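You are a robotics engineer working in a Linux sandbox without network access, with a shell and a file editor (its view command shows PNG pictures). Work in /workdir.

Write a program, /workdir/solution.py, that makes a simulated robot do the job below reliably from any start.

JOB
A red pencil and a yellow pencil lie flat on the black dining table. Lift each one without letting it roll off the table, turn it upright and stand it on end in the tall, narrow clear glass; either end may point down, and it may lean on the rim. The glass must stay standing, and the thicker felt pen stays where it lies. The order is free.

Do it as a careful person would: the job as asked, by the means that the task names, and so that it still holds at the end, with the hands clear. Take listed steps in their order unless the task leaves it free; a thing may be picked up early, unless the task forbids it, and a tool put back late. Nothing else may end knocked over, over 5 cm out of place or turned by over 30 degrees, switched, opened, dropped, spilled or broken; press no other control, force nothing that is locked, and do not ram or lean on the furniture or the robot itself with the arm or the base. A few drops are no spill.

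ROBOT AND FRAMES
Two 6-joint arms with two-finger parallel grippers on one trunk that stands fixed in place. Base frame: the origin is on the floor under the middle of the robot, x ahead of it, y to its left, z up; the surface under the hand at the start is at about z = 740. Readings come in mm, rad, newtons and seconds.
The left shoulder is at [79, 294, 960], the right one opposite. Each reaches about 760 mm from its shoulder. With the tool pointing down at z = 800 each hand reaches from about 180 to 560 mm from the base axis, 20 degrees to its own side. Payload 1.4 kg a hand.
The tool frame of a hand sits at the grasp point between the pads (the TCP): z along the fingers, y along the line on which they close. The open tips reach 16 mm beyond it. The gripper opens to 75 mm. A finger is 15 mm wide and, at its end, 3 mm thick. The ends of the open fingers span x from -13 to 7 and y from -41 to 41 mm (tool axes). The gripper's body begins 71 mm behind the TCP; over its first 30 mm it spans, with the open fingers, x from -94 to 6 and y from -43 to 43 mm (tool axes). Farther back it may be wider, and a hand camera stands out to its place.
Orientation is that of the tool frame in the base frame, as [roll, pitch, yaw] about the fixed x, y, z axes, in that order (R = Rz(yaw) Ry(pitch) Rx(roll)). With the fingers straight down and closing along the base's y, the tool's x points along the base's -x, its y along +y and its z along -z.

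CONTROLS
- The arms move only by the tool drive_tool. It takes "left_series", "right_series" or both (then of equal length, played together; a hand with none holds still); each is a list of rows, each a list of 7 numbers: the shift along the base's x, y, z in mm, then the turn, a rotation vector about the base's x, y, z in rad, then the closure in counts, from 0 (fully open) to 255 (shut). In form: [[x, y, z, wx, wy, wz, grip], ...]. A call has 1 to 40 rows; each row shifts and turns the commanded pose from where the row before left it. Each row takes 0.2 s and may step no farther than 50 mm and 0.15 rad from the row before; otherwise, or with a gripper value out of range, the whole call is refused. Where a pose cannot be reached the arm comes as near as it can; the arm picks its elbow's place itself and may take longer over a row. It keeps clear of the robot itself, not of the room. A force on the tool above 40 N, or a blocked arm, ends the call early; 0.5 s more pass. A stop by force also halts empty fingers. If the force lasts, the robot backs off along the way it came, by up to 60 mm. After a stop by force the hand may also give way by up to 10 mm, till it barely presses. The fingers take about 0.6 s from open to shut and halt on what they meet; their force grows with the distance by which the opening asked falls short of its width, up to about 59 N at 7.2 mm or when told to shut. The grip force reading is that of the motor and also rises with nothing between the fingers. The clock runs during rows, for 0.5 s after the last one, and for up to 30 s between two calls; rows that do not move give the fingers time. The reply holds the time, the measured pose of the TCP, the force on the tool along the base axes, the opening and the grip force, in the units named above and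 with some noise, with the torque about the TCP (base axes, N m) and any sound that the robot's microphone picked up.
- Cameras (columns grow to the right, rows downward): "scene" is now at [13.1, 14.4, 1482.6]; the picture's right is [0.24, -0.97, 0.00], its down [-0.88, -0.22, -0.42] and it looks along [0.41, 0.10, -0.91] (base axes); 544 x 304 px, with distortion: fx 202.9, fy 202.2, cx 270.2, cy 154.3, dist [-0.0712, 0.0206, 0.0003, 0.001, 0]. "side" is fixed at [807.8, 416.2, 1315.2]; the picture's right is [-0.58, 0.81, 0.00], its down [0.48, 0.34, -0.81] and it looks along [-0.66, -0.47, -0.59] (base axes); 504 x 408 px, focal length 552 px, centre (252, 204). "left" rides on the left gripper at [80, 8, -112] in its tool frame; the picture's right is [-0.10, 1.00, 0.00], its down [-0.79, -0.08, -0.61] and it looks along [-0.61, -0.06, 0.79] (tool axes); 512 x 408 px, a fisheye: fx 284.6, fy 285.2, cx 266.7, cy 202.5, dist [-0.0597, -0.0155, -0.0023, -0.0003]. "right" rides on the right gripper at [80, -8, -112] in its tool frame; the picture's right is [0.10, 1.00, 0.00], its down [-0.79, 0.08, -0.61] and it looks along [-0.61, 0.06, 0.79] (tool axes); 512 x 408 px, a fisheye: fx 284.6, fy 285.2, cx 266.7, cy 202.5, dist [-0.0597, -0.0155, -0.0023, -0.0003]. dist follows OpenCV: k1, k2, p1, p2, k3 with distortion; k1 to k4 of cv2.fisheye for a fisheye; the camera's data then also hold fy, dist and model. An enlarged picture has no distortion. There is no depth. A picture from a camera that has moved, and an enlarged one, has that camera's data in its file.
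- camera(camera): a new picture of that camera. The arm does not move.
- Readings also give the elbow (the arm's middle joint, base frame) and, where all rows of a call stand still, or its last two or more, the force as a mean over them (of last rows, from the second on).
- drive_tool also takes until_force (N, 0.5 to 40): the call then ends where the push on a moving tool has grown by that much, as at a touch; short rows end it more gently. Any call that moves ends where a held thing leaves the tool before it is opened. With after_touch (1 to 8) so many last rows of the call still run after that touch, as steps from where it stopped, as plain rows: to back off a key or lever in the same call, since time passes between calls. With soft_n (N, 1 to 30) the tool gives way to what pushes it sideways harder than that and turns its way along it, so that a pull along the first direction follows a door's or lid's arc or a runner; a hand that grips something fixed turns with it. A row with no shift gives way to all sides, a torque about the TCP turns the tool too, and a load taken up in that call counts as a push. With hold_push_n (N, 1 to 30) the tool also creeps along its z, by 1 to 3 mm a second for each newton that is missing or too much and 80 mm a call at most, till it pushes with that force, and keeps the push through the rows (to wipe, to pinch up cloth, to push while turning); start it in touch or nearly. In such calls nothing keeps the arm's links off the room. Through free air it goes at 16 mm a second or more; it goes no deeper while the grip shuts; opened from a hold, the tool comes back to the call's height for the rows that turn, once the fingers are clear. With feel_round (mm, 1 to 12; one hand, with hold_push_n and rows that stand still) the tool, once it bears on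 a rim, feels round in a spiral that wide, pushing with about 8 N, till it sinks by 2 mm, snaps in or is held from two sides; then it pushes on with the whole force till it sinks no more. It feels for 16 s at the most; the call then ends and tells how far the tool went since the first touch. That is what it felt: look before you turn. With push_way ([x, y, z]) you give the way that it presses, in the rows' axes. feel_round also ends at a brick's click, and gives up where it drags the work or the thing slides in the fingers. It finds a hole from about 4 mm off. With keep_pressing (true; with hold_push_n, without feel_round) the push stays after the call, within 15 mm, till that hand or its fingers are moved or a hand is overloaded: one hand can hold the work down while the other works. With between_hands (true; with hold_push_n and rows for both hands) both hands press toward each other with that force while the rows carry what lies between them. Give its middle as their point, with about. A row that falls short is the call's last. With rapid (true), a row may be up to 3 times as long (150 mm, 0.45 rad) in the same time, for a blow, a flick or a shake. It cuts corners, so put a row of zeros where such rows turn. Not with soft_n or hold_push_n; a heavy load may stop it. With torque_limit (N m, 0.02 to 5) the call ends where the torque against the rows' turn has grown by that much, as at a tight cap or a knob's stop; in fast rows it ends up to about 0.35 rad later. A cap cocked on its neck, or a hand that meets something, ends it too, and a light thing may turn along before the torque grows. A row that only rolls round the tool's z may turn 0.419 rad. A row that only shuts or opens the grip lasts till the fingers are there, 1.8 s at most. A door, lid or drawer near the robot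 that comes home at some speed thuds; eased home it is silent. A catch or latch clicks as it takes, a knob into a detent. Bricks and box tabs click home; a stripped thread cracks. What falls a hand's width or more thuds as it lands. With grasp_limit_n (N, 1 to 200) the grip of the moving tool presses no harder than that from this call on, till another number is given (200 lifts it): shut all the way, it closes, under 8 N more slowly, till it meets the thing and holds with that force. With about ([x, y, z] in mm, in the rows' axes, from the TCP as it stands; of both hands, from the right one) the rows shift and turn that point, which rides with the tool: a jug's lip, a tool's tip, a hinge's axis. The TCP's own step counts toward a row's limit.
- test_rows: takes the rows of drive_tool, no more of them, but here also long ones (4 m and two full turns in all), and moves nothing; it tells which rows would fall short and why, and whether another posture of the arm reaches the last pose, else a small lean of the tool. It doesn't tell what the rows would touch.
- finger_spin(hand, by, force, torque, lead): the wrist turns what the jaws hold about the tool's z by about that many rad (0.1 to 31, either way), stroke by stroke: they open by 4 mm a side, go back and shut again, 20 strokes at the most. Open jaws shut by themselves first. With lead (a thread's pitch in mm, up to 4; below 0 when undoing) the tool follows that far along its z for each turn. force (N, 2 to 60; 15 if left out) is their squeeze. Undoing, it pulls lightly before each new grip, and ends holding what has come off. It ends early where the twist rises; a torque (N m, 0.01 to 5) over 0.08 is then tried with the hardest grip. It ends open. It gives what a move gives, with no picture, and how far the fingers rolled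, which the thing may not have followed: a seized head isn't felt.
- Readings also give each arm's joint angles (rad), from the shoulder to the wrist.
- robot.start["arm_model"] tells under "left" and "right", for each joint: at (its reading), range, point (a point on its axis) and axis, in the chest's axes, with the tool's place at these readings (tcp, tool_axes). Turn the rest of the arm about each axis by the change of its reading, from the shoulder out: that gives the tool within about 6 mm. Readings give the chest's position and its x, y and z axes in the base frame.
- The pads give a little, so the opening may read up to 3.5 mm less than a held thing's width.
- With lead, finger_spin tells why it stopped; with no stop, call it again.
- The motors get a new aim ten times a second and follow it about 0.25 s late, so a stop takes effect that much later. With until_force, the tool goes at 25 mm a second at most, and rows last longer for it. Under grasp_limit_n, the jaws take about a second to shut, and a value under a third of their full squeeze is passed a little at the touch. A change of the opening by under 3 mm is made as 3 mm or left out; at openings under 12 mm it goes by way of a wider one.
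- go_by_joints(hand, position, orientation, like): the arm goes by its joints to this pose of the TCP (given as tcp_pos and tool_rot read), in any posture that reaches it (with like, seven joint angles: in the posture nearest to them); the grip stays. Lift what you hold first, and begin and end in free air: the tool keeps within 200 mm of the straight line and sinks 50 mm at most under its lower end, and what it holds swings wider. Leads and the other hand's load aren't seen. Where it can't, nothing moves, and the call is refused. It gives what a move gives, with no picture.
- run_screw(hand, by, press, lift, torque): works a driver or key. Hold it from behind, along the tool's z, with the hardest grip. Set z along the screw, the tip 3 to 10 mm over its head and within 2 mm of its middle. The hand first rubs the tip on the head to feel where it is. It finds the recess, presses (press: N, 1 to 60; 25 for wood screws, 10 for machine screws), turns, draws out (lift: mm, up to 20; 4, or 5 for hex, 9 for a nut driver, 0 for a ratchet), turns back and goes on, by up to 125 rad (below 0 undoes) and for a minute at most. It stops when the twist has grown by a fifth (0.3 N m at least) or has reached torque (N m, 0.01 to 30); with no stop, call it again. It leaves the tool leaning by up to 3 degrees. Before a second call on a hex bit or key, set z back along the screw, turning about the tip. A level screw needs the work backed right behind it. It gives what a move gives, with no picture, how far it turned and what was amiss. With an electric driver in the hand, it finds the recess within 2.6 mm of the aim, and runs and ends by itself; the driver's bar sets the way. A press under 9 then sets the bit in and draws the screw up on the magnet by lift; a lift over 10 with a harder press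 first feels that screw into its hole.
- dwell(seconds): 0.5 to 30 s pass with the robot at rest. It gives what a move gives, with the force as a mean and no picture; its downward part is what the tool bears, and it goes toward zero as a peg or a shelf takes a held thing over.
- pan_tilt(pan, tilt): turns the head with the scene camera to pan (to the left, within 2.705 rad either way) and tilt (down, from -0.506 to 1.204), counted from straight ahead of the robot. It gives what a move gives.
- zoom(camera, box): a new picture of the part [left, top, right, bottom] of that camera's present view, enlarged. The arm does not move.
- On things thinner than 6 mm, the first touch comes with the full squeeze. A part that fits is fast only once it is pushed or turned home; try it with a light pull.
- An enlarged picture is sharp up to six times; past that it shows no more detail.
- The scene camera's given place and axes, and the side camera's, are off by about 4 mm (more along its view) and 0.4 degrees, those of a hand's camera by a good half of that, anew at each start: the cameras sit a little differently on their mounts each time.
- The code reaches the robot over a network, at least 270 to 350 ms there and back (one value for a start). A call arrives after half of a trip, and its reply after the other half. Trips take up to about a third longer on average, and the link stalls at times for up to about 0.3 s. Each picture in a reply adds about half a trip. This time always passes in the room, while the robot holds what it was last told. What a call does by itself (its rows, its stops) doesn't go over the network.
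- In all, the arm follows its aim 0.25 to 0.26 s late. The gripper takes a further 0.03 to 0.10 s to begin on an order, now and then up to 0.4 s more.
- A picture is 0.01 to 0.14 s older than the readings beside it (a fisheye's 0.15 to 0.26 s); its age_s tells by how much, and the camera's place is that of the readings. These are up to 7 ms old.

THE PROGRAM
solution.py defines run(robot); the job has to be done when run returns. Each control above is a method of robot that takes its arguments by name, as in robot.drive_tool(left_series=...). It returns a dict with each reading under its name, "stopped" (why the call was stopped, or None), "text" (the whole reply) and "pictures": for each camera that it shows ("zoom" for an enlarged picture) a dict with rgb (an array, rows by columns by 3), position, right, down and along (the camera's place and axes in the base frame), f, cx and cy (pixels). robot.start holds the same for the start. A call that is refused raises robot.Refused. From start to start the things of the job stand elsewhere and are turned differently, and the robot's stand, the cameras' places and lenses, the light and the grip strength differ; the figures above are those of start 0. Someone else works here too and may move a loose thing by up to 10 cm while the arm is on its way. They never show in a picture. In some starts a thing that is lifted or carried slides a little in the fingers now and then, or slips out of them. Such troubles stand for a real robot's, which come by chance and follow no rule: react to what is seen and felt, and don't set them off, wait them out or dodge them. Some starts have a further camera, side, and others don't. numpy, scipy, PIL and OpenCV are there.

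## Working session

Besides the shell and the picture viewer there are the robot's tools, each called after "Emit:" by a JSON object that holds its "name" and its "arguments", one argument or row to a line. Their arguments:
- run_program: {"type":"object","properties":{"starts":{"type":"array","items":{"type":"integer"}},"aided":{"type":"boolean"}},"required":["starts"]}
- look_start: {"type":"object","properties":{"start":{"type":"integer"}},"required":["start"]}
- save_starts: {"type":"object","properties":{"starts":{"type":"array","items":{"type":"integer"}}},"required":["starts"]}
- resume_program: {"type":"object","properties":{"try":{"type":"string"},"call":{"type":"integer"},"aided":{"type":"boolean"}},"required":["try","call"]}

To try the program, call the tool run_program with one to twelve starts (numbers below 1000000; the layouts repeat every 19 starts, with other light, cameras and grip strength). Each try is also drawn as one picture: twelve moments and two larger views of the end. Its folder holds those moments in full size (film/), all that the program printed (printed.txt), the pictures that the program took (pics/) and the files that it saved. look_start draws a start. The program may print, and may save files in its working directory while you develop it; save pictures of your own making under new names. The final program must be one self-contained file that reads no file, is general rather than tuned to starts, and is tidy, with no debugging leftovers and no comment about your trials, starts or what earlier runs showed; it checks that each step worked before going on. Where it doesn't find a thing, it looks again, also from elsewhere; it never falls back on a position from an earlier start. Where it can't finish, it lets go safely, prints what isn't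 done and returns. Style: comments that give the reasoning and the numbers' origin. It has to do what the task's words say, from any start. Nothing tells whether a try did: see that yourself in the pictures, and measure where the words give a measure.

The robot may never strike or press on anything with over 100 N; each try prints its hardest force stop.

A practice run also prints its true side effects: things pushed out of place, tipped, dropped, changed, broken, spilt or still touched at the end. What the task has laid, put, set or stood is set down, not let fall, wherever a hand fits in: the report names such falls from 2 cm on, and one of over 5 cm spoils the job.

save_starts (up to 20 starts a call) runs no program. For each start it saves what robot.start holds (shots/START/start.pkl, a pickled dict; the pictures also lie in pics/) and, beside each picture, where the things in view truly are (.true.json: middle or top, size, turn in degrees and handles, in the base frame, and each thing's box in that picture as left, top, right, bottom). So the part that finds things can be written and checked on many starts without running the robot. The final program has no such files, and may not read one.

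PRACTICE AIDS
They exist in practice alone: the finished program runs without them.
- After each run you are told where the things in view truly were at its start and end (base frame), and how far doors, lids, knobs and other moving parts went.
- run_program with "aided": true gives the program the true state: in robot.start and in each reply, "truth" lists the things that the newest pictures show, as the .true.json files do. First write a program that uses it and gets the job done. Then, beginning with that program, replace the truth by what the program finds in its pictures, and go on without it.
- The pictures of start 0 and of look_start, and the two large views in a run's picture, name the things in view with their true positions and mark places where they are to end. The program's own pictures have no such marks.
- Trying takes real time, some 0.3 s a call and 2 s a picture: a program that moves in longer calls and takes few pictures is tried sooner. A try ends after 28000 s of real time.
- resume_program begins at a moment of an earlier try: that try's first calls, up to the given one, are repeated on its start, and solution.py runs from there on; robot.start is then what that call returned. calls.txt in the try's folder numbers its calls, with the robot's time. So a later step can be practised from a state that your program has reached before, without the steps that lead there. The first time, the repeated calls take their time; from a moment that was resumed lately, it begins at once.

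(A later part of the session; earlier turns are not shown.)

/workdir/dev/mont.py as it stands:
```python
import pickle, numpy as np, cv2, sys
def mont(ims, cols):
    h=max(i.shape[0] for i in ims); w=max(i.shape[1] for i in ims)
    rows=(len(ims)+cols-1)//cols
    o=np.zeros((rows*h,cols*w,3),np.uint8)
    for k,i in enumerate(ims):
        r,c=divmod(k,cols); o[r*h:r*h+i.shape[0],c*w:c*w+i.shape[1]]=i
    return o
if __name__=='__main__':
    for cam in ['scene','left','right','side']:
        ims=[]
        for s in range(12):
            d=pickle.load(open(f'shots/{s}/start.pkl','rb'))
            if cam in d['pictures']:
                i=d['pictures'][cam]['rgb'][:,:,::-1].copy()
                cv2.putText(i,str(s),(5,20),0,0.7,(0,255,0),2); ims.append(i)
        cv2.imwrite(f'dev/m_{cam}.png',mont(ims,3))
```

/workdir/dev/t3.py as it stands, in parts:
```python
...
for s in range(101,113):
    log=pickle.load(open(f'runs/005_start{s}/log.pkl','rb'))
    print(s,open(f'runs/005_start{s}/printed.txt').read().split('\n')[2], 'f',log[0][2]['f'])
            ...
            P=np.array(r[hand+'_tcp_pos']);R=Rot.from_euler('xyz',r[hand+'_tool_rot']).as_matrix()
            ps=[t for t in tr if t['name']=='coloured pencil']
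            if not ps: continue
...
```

View /workdir/dev/t.png

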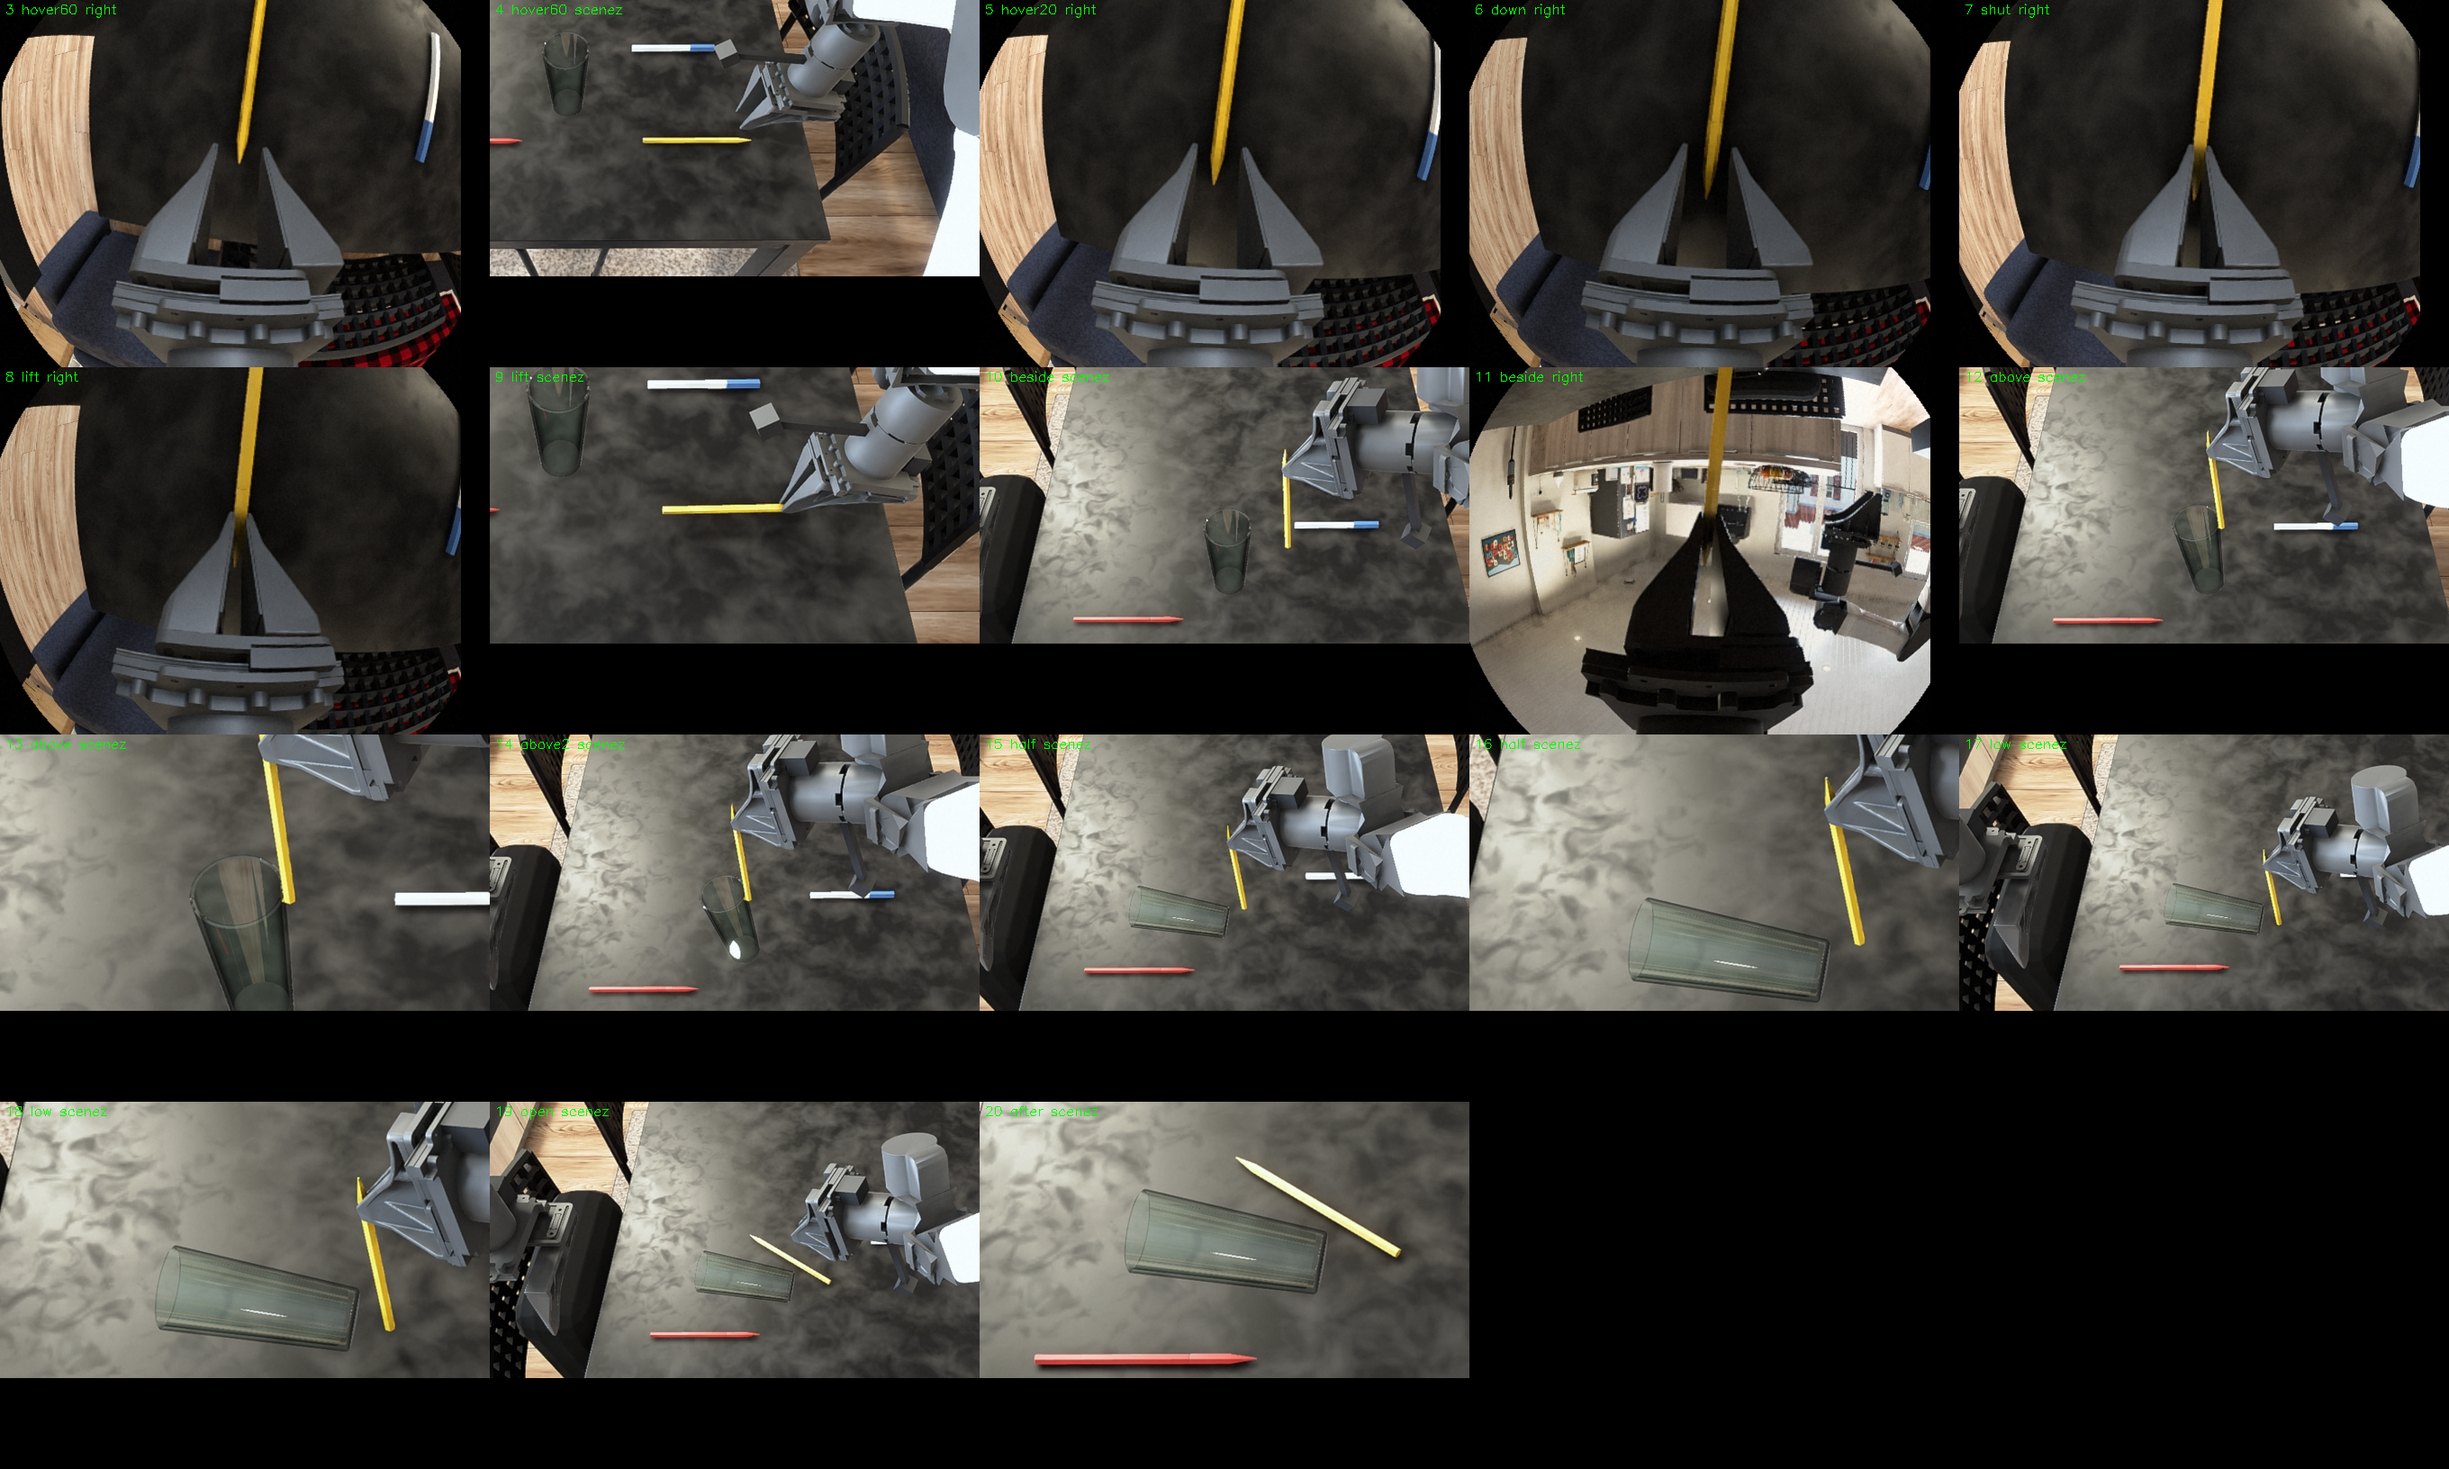

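```bash
cd /workdir; cat > dev/t4.py <<'E'
import sys; sys.path.insert(0,'dev')
from lib0 import *
for s in range(19):
    d=pickle.load(open(f'shots/{s}/start.pkl','rb')); p=d['pictures']['scene']; l=d['pictures']['left']
    pan,tilt=d['head pan, tilt']
    Rz=Rot.from_euler('z',pan).as_matrix()
    print(s,pan,tilt,p['position'],p['f'],p['cx'],p['cy'],p['rgb'].shape,p['model'],p['dist'][:2],'along',np.arctan2(p['along'][1],p['along'][0]).round(3),np.arcsin(-p['along'][2]).round(3),'| hand',l['f'],l['cx'],l['cy'],l['rgb'].shape)
A=[];b=[]
for s in range(19):
    d=pickle.load(open(f'shots/{s}/start.pkl','rb')); p=d['pictures']['scene']
    R=np.c_[p['right'],p['down'],p['along']]; pan=d['head pan, tilt'][0]; Rz=Rot.from_euler('z',pan).as_matrix()
    A.append(np.c_[np.eye(3),Rz[:,:1],R]); b.append(p['position'])
x,res,*_=np.linalg.lstsq(np.vstack(A),np.concatenate(b),rcond=None); print(x,res)
E
python3 dev/t4.py; grep -n "right" runs/005_start103/printed.txt | cut -c1-150 | sed -n 5,16p
```

```text
0 0.239 1.14 [  13.1   14.4 1482.6] 202.9 270.2 154.3 (304, 544, 3) radial [-0.07  0.02] along 0.239 1.14 | hand 284.6 266.7 202.5 (408, 512, 3)
1 -0.431 1.075 [  13.4  -27.3 1486.7] 213.4 270.2 154.3 (304, 544, 3) radial [-0.07  0.02] along -0.431 1.075 | hand 284.6 266.7 202.5 (408, 512, 3)
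2 -0.044 1.042 [  21.5   -3.  1488.8] 266.4 270.2 154.3 (304, 544, 3) radial [-0.07  0.02] along -0.044 1.043 | hand 284.6 266.7 202.5 (408, 512, 3)
3 -0.166 0.941 [  27.   -12.2 1496. ] 239.0 270.2 154.3 (304, 544, 3) radial [-0.07  0.02] along -0.166 0.941 | hand 284.6 266.7 202.5 (408, 512, 3)
4 0.04 1.164 [  13.     2.4 1481.1] 204.3 270.2 154.3 (304, 544, 3) radial [-0.07  0.02] along 0.039 1.165 | hand 284.6 266.7 202.5 (408, 512, 3)
5 0.358 0.991 [  20.4   24.8 1492.3] 198.6 270.2 154.3 (304, 544, 3) radial [-0.07  0.02] along 0.358 0.992 | hand 284.6 266.7 202.5 (408, 512, 3)
6 0.435 1.201 [   5.1   23.7 1479. ] 235.6 270.2 154.3 (304, 544, 3) radial [-0.07  0.02] along 0.434 1.2 | hand 284.6 266.7 202.5 (408, 512, 3)
7 -0.141 1.073 [  18.9   -9.3 1486.8] 268.0 270.2 154.3 (304, 544, 3) radial [-0.07  0.02] along -0.142 1.073 | hand 284.6 266.7 202.5 (408, 512, 3)
8 0.298 1.194 [   8.3   16.7 1479.4] 271.4 270.2 154.3 (304, 544, 3) radial [-0.07  0.02] along 0.299 1.193 | hand 284.6 266.7 202.5 (408, 512, 3)
9 -0.089 1.063 [  20.    -5.9 1487.5] 211.5 270.2 154.3 (304, 544, 3) radial [-0.07  0.02] along -0.089 1.063 | hand 284.6 266.7 202.5 (408, 512, 3)
10 0.012 1.045 [  21.4    0.8 1488.6] 205.5 270.2 154.3 (304, 544, 3) radial [-0.07  0.02] along 0.012 1.046 | hand 284.6 266.7 202.5 (408, 512, 3)
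11 -0.068 0.867 [  35.2   -5.5 1497.9] 218.4 270.2 154.3 (304, 544, 3) radial [-0.07  0.02] along -0.068 0.867 | hand 284.6 266.7 202.5 (408, 512, 3)
12 0.024 1.082 [  18.9    1.6 1486.2] 273.2 270.2 154.3 (304, 544, 3) radial [-0.07  0.02] along 0.024 1.082 | hand 284.6 266.7 202.5 (408, 512, 3)
13 0.054 0.955 [  27.1    4.  1494.9] 277.0 270.2 154.3 (304, 544, 3) radial [-0.07  0.02] along 0.054 0.955 | hand 284.6 266.7 202.5 (408, 512, 3)
14 -0.209 0.86 [  30.8  -16.3 1502.1] 244.6 270.2 154.3 (304, 544, 3) radial [-0.07  0.02] along -0.209 0.861 | hand 284.6 266.7 202.5 (408, 512, 3)
15 -0.023 1.154 [  13.8   -1.3 1481.7] 215.5 270.2 154.3 (304, 544, 3) radial [-0.07  0.02] along -0.023 1.153 | hand 284.6 266.7 202.5 (408, 512, 3)
16 0.105 0.904 [  29.6    7.9 1498.8] 242.5 270.2 154.3 (304, 544, 3) radial [-0.07  0.02] along 0.104 0.904 | hand 284.6 266.7 202.5 (408, 512, 3)
17 -0.298 1.138 [  12.2  -18.  1482.6] 253.9 270.2 154.3 (304, 544, 3) radial [-0.07  0.02] along -0.299 1.138 | hand 284.6 266.7 202.5 (408, 512, 3)
18 0.003 0.955 [  27.1    0.2 1494.9] 208.0 270.2 154.3 (304, 544, 3) radial [-0.07  0.02] along 0.003 0.955 | hand 284.6 266.7 202.5 (408, 512, 3)
[ -45.97    0.08 1557.62    3.5     0.07  -20.66   91.99] [19.42]
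6:move right [ 370.   -231.62  777.02] err [ 3.3  -2.38  2.58] [-0.5  -0.59 -0.09] None F [0.3, 0.2, 1.3] w 25.0 0.0 t 15.0
7:move right [ 366.7  -229.25  763.02] err [ 3.2  -2.75  1.88] [-0.5  -0.48  0.06] None F [0.8, -0.5, 1.7] w 25.0 0.1 t 16.9
8:move right [ 366.7  -229.25  757.02] err [ 2.9  -2.35  2.28] [-0.5  -0.53  0.04] None F [0.8, -0.4, 1.0] w 25.0 0.0 t 18.3
9:move right [ 366.7  -229.25  753.02] err [ 3.1  -1.85  1.98] [-0.5  -0.53  0.04] None F [1.2, -0.9, 1.6] w 25.0 0.1 t 19.7
10:move right [ 366.7  -229.25  749.02] err [ 2.7  -1.85  5.28] [-0.5  -0.53  0.16] None F [0.2, -1.0, 4.3] w 25.0 0.2 t 21.1
11:move right [ 366.7  -229.25  745.02] err [ 2.8  -1.95  9.18] [-0.39 -0.53  0.04] None F [-1.4, -0.8, 8.4] w 25.0 0.8 t 22.6
12:move right [ 366.7  -229.25  745.02] err [ 1.1  -0.75  8.68] [ 0.53 -0.09 -0.24] None F [-2.0, -1.6, 6.5] w 6.1 25.2 t 26.0
14:move right [ 366.7  -229.25  787.02] err [-2.3   1.05 -3.32] [ 0.41  0.58 -0.06] None F [0.3, 0.3, -2.1] w 6.1 26.1 t 28.5
16:move right [ 366.7  -229.25  957.02] err [ -3.2    1.95 -29.22] [ 0.41  0.58 -0.06] stopped in row 6 (right hand): the held thing left the tool; th
17:move right [ 408.7   -54.7  1042.62] err [ -4.2    0.2  -31.42] [-0.71  0.89 -0.83] None F [-2.9, -1.8, -0.4] w 0.0 46.2 t 37.1
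19:move right [ 438.28    8.74 1042.62] err [ -6.68  -1.14 -30.42] [-0.82  0.41 -0.25] None F [-2.7, -2.2, -0.9] w 0.0 45.8 t 39.7
21:move right [ 490.08  -92.06 1042.62] err [ -3.18   2.76 -27.32] [-0.48 -0.08 -0.73] None F [-4.1, -0.2, -1.0] w 0.0 45.8 t 42.5
```

```bash
cd /workdir; cat > dev/t5.py <<'E'
import sys; sys.path.insert(0,'dev')
from lib0 import *
from mont import mont
ims=[]
for s in range(101,113):
    log=pickle.load(open(f'runs/005_start{s}/log.pkl','rb'))
    print(s,[(tag,[t['centre'][:2] for t in tr if t['name']=='coloured pencil' and t['centre'][1]<0]) for tag,c,p,r,tr in log[2:7] if c!='scenez' or tag=='glass'])
    for tag,c,p,r,tr in log:
        if tag in('shut','lift','beside') and c in('left','right'):
            im=(255*(p['rgb'][100:260,235:305,::-1]/255.)**0.6).astype(np.uint8); im=cv2.resize(im,None,fx=1.5,fy=1.5)
            cv2.putText(im,f'{s}{tag[0]}',(2,12),0,0.45,(0,255,0),1); ims.append(im)
cv2.imwrite('dev/t.png',mont(ims,18))
E
python3 dev/t5.py
```

```text
101 [('glass', [[370.0, -125.0]]), ('hover60', [[370.0, -125.0]]), ('hover20', [[370.0, -125.0]]), ('down', [[370.0, -125.0]])]
102 [('glass', [[420.0, -175.0]]), ('hover60', [[420.0, -175.0]]), ('hover20', [[381.0, -129.0]]), ('down', [[381.0, -129.0]])]
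103 [('glass', [[370.0, -175.0]]), ('hover60', [[370.0, -175.0]]), ('hover20', [[370.0, -175.0]]), ('down', [[370.0, -175.0]])]
104 [('glass', [[420.0, -225.0]]), ('hover60', [[420.0, -225.0]]), ('hover20', [[376.0, -179.0]]), ('down', [[376.0, -179.0]])]
105 [('glass', [[470.0, -175.0]]), ('hover60', [[470.0, -175.0]]), ('hover20', [[470.0, -175.0]]), ('down', [[470.0, -175.0]])]
106 [('glass', [[420.0, -175.0]]), ('hover60', [[420.0, -175.0]]), ('hover20', [[420.0, -175.0]]), ('down', [[420.0, -175.0]])]
107 [('glass', [[420.0, -125.0]]), ('hover60', [[420.0, -125.0]]), ('hover20', [[409.0, -53.0]]), ('down', [[409.0, -53.0]])]
108 [('glass', [[420.0, -175.0]]), ('hover60', [[420.0, -175.0]]), ('hover20', [[420.0, -175.0]]), ('down', [[420.0, -175.0]])]
109 [('glass', [[420.0, -175.0]]), ('hover60', [[420.0, -175.0]]), ('hover20', [[395.0, -229.0]]), ('down', [[395.0, -229.0]])]
110 [('glass', [[470.0, -175.0]]), ('hover60', [[470.0, -175.0]]), ('hover20', [[429.0, -86.0]]), ('down', [[429.0, -86.0]])]
111 [('glass', [[420.0, -175.0]]), ('hover60', [[420.0, -175.0]]), ('hover20', [[420.0, -175.0]]), ('down', [[420.0, -175.0]])]
112 [('glass', [[470.0, -175.0]]), ('hover60', [[470.0, -175.0]]), ('hover20', [[470.0, -175.0]]), ('down', [[470.0, -175.0]])]
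```

View /workdir/dev/t.png

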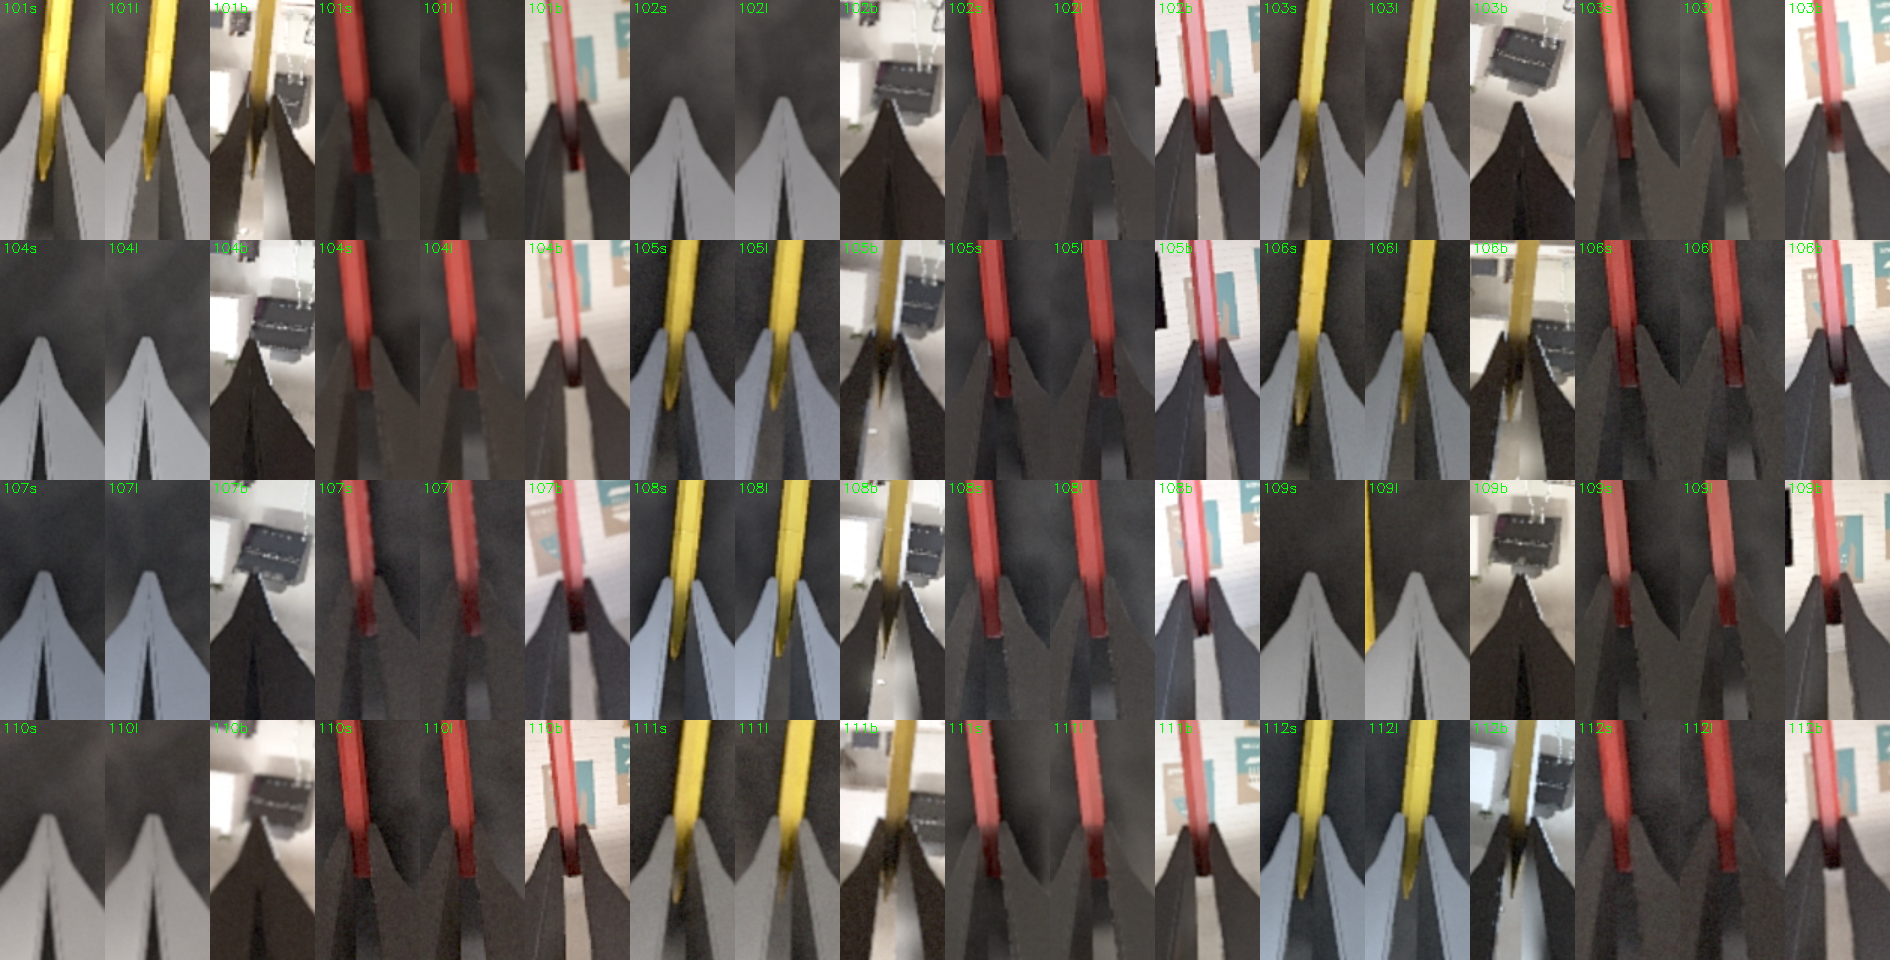

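```bash
cd /workdir; ls; ls dev runs; cat dev/lib0.py; cat dev/aid1.py; cat dev/kin.py; cat dev/show.py; nproc; free -g
```

```text
dev
pics
runs
shots
solution.py
start0
dev:
aid1.py
kin.py
lib0.py
m_left.png
m_right.png
m_scene.png
m_side.png
mont.py
show.py
t.png
t1.py
t2.py
t3.py
t4.py
t5.py

runs:
002_start0
003_start0
004_start0
005_start101
005_start102
005_start103
005_start104
005_start105
005_start106
005_start107
005_start108
005_start109
005_start110
005_start111
005_start112
import numpy as np, cv2, pickle, time
from scipy.spatial.transform import Rotation as Rot
np.set_printoptions(precision=2,suppress=True,linewidth=200)
def proj(p, X):
    d=np.asarray(X,float)-p['position']
    x,y,z=d@p['right'],d@p['down'],d@p['along']
    if p.get('model')=='fisheye':
        r=np.hypot(x,y); t=np.arctan2(r,z); k=p['dist']
        s=t*(1+k[0]*t**2+k[1]*t**4+k[2]*t**6+k[3]*t**8)/np.maximum(r,1e-9); x,y=x*s,y*s
    else:
        x=x/z;y=y/z
        if p.get('model')=='radial':
            k=p['dist']; r2=x*x+y*y; s=1+k[0]*r2+k[1]*r2*r2
            x,y=x*s,y*s
    return np.stack([p['cx']+p['f']*x,p['cy']+p.get('fy',p['f'])*y],-1)
def tool_R(d,h,alpha,side=1):
    d=np.array(d,float);h=np.array(h,float)
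    z=np.cos(alpha)*d+np.sin(alpha)*h
    x=side*(np.sin(alpha)*d-np.cos(alpha)*h)
    return np.c_[x,np.cross(z,x),z]
class B:
    def __init__(s,robot):
        s.r=robot; s.last=robot.start
        s.cmd={h:s.pose(h) for h in('left','right')}; s.grip={'left':0,'right':0}; s.log=[]
        s.full={c:p for c,p in robot.start['pictures'].items()}
    def pose(s,h):
        return np.array(s.last[h+'_tcp_pos']),Rot.from_euler('xyz',s.last[h+'_tool_rot']).as_matrix()
    def move(s,h,p,R=None,grip=None,step=30,still=1,**kw):
        p0,R0=s.cmd[h]; R=R0 if R is None else R; p=np.array(p,float)
        if grip is not None: s.grip[h]=grip
        w=Rot.from_matrix(R@R0.T).as_rotvec()
        n=int(max(1,np.ceil(np.linalg.norm(p-p0)/step),np.ceil(np.linalg.norm(w)/0.12)))
        rows=[[*map(float,(p-p0)/n),*map(float,w/n),s.grip[h]]]*n+[[0]*6+[s.grip[h]]]*still
        s.last=s.r.drive_tool(**{h+'_series':rows},**kw); s.cmd[h]=(p,R)
        pm,Rm=s.pose(h)
        print('move',h,p,'err',pm-p,np.degrees(Rot.from_matrix(Rm@R.T).as_rotvec()),s.last['stopped'],'F',s.last[h+'_wrist_force'],'w',s.last[h+'_gripper_width'],s.last[h+'_finger_force'],'t',s.last['t'])
        return s.last
    def cam(s,c,tag=''):
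        r=s.r.camera(camera=c); p=r['pictures'][c]; s.full[c]=p; s.log.append((tag,c,p,{k:v for k,v in s.last.items() if k!='pictures'},r.get('truth'))); return p
    def zoom(s,c,X,z,tag=''):
        p=s.full[c]; u,v=proj(p,X); H,W=p['rgb'].shape[:2]; w,h=W/z,H/z
        u=np.clip(u,w/2,W-w/2);v=np.clip(v,h/2,H-h/2)
        r=s.r.zoom(camera=c,box=[int(u-w/2),int(v-h/2),int(u+w/2),int(v+h/2)]); p=r['pictures']['zoom']
        s.log.append((tag,c+'z',p,{k:v for k,v in s.last.items() if k!='pictures'},r.get('truth'))); return p
    def save(s): pickle.dump(s.log,open('log.pkl','wb'))
def pens(tr): return [t for t in tr if t['name']=='coloured pencil']
def glass(tr): return np.array([t for t in tr if t['name']=='tall glass' and 'centre' in t][0]['centre'])
def run(robot):
    b=B(robot)
    try: go(robot,b)
    finally: b.save()
def go(robot,b):
    b.move('right',[300,-300,1000]); b.move('left',[300,300,1000])
    b.last=robot.pan_tilt(pan=0.0,tilt=1.0); b.cam('scene','survey')
    print(list(robot.start['pictures'])); b.zoom('scene',[470,0,740],2,'survey'); tr=b.log[-1][4]
    G=glass(tr); b.zoom('scene',G,6,'glass')
    PP=sorted([np.array(t['centre']) for t in pens(tr)],key=lambda c:c[1])
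    al=np.radians(75); DN=np.array([0,0,-1.]); UP=-DN
    for h,c,sg,g in (('right',PP[0],1,27),('left',PP[1],-1,15)):
        d=np.array([0,sg,0.]); R=tool_R(d,DN,al)
        gp=c-d*(80-g); gp[2]=743.5
        Gt=np.array([0,0,14.])
        tcp=gp-R@Gt
        b.move(h,tcp+UP*180,R,grip=170)
        b.move(h,tcp+UP*60); b.cam(h,'hover60'); b.zoom('scene',gp,3,'hover60')
        b.move(h,tcp+UP*20); b.cam(h,'hover20')
        e=b.pose(h)[0]-b.cmd[h][0]; e[2]=0; tcp=tcp-e
        for z in (6,0,-4,-8,-12):
            b.move(h,tcp+UP*z,still=2)
        b.cam(h,'down'); pass
        b.move(h,b.cmd[h][0],grip=255,grasp_limit_n=25,still=5); print(pens(b.last['truth']))
        b.cam(h,'shut')
        b.move(h,tcp+UP*30,step=10); b.cam(h,'lift');b.zoom('scene',c,4,'lift'); print(pens(b.log[-1][4]))
        b.move(h,tcp+UP*200)
        az=np.radians(65)*sg; hh=np.array([np.cos(az),np.sin(az),0])
        R2=tool_R(DN,hh,al); ln=160-g
        top=np.array([G[0],G[1],881+25+ln])
        b.move(h,top-hh*70-R2@Gt,R2)
        def look(tag):
            b.zoom('scene',[G[0],G[1],(b.pose(h)[0][2]+790)/2],3,tag); tr=b.log[-1][4]
            p,Rm=b.pose(h)
            t=min(pens(tr),key=lambda t:np.linalg.norm(np.array(t['centre'])-p-(Rm@np.array([np.sin(al),0,np.cos(al)]))*60)); print(tag,t,'pred',p+Rm@Gt+(Rm@np.array([np.sin(al),0,np.cos(al)]))*(80-g),glass(tr))
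            return t,glass(tr)
        look('beside'); b.cam(h,'beside')
        off=np.array([0,0,0]) if h=='right' else np.array([0,10,0])
        b.move(h,top+off-R2@Gt); t,G=look('above'); b.zoom('scene',[G[0],G[1],900],6,'above')
        e=(G+off-np.array(t['centre'])); e[2]=0
        b.move(h,b.cmd[h][0]+e*0.7); t,G=look('above2')
        b.move(h,b.cmd[h][0]+DN*80,step=15); t,G=look('half'); b.zoom('scene',[G[0],G[1],860],6,'half')
        b.move(h,b.cmd[h][0]+DN*(t['centre'][2]-80-749-4),step=10); t,G=look('low'); b.zoom('scene',[G[0],G[1],840],6,'low');
        b.move(h,b.cmd[h][0],grip=190,still=4);look('open')
        b.move(h,b.cmd[h][0]-hh*60+UP*50,step=10)
        b.move(h,[300,-sg*300,1000],tool_R([-1,0,0],DN,np.pi/2))
        b.zoom('scene',G,6,'after'); print(pens(b.log[-1][4]))
import numpy as np, pickle
from scipy.spatial.transform import Rotation as Rot
class Arm:
    def __init__(s, start, hand):
        m=start['arm_model'][hand]
        C=np.array(start['chest axes']).T; c=np.array(start['chest position'])
        s.at=np.array(m['at']); s.rng=np.array(m['range'])
        s.pt=np.array(m['point'])@C.T+c; s.ax=np.array(m['axis'])@C.T
        s.p0=C@np.array(m['tcp'])+c; s.R0=C@np.array(m['tool_axes']).T
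        s.live=[i for i in range(7) if s.rng[i,1]>s.rng[i,0]]
    def fk(s,q):
        R=np.eye(3);t=np.zeros(3);P=[];A=[]
        for i in s.live:
            a=s.ax[i]/np.linalg.norm(s.ax[i]);p=s.pt[i]
            P.append(R@p+t);A.append(R@a)
            K=np.array([[0,-a[2],a[1]],[a[2],0,-a[0]],[-a[1],a[0],0]]);d=q[i]-s.at[i]
            Ri=np.eye(3)+np.sin(d)*K+(1-np.cos(d))*K@K
            t=t+R@(p-Ri@p);R=R@Ri
        return R@s.p0+t,R@s.R0,np.array(P),np.array(A)
    def ik(s,p,R,q0,it=60):
        q=np.array(q0,float)
        for _ in range(it):
            pc,Rc,P,A=s.fk(q)
            e=np.r_[(p-pc)/200,Rot.from_matrix(R@Rc.T).as_rotvec()]
            if np.linalg.norm(e)<1e-4: break
            J=np.vstack([np.cross(A,pc-P).T/200,A.T])
            dq=np.linalg.solve(J.T@J+1e-3*np.eye(6),J.T@e)
            dq*=min(1,0.4/np.abs(dq).max())
            q[s.live]+=dq
            q=np.clip(q,s.rng[:,0],s.rng[:,1])
        return q,np.linalg.norm(e)
    def margin(s,q):
        return np.minimum(q-s.rng[:,0],s.rng[:,1]-q)[s.live]
def tool_R(d,h,alpha,side=1):
    # d: pencil direction (grip->far end); h: unit perpendicular to d, toward which the tool points
    z=np.cos(alpha)*d+np.sin(alpha)*h
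    x=side*(np.sin(alpha)*d-np.cos(alpha)*h)
    return np.c_[x,np.cross(z,x),z]
import sys,pickle,cv2,numpy as np
sys.path.insert(0,'dev')
from mont import mont
log=pickle.load(open(sys.argv[1]+'/log.pkl','rb'))
idx=eval(sys.argv[2]) if len(sys.argv)>2 else range(len(log))
cols=int(sys.argv[3]) if len(sys.argv)>3 else 3
ims=[]
for i in idx:
    if i>=len(log): break
    e=log[i]; im=e[2]['rgb'][:,:,::-1].copy(); cv2.putText(im,f'{i} {e[0]} {e[1]}',(5,15),0,0.5,(0,255,0),1); ims.append(im)
cv2.imwrite('dev/t.png',mont(ims,cols))
print(len(log))
2
               total        used        free      shared  buff/cache   available
Mem:               3           0           3           0           0           3
Swap:              0           0           0
```

```bash
cd /workdir; cat dev/mont.py; python3 dev/show.py runs/005_start104 "range(0,15)" 4; cat shots/0/pics/*scene*.true.json | head -c 3000; ls runs/005_start104 runs/005_start104/film
```

```text
import pickle, numpy as np, cv2, sys
def mont(ims, cols):
    h=max(i.shape[0] for i in ims); w=max(i.shape[1] for i in ims)
    rows=(len(ims)+cols-1)//cols
    o=np.zeros((rows*h,cols*w,3),np.uint8)
    for k,i in enumerate(ims):
        r,c=divmod(k,cols); o[r*h:r*h+i.shape[0],c*w:c*w+i.shape[1]]=i
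    return o
if __name__=='__main__':
    for cam in ['scene','left','right','side']:
        ims=[]
        for s in range(12):
            d=pickle.load(open(f'shots/{s}/start.pkl','rb'))
            if cam in d['pictures']:
                i=d['pictures'][cam]['rgb'][:,:,::-1].copy()
                cv2.putText(i,str(s),(5,20),0,0.7,(0,255,0),2); ims.append(i)
        cv2.imwrite(f'dev/m_{cam}.png',mont(ims,3))
39
{"time_s": 0.0, "things": [{"name": "coloured pencil", "centre": [370.0, 215.0, 744.0], "size": [160.0, 8.0, 7.0], "yaw": -90.0, "tilt": 0, "foot_top_z": [740.0, 747.0], "box": [224, 137, 262, 147]}, {"name": "tall glass", "top": [411.0, 73.0, 749.0], "size": [32.0, 32.0], "yaw": 2.0}, {"name": "coloured pencil", "centre": [370.0, -125.0, 744.0], "size": [160.0, 8.0, 7.0], "yaw": -90.0, "tilt": 0, "foot_top_z": [740.0, 747.0], "box": [306, 155, 344, 165]}, {"name": "tall glass", "centre": [411.0, 73.0, 810.0], "size": [64.0, 62.0, 140.0], "yaw": 2.0, "tilt": 0, "foot_top_z": [740.0, 881.0], "box": [271, 115, 289, 146]}, {"name": "felt pen", "centre": [540.0, -105.0, 746.0], "size": [135.0, 12.0, 11.0], "yaw": -90.0, "tilt": 0, "foot_top_z": [740.0, 751.0]}, {"name": "backpack", "centre": [500.0, 439.0, 622.0], "corners": [[620.0, 389.0, 572.0], [620.0, 491.0, 508.0], [380.0, 491.0, 508.0], [380.0, 389.0, 573.0]], "top_z": 787.0, "box": [181, 81, 221, 150]}]}runs/005_start104:
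calls.txt
film
film.png
log.pkl
pics
printed.txt
solution.py

runs/005_start104/film:
00_0s.png
01_6s.png
02_11s.png
03_23s.png
04_38s.png
05_51s.png
06_57s.png
07_72s.png
08_84s.png
09_98s.png
10_105s.png
11_116s.png
```

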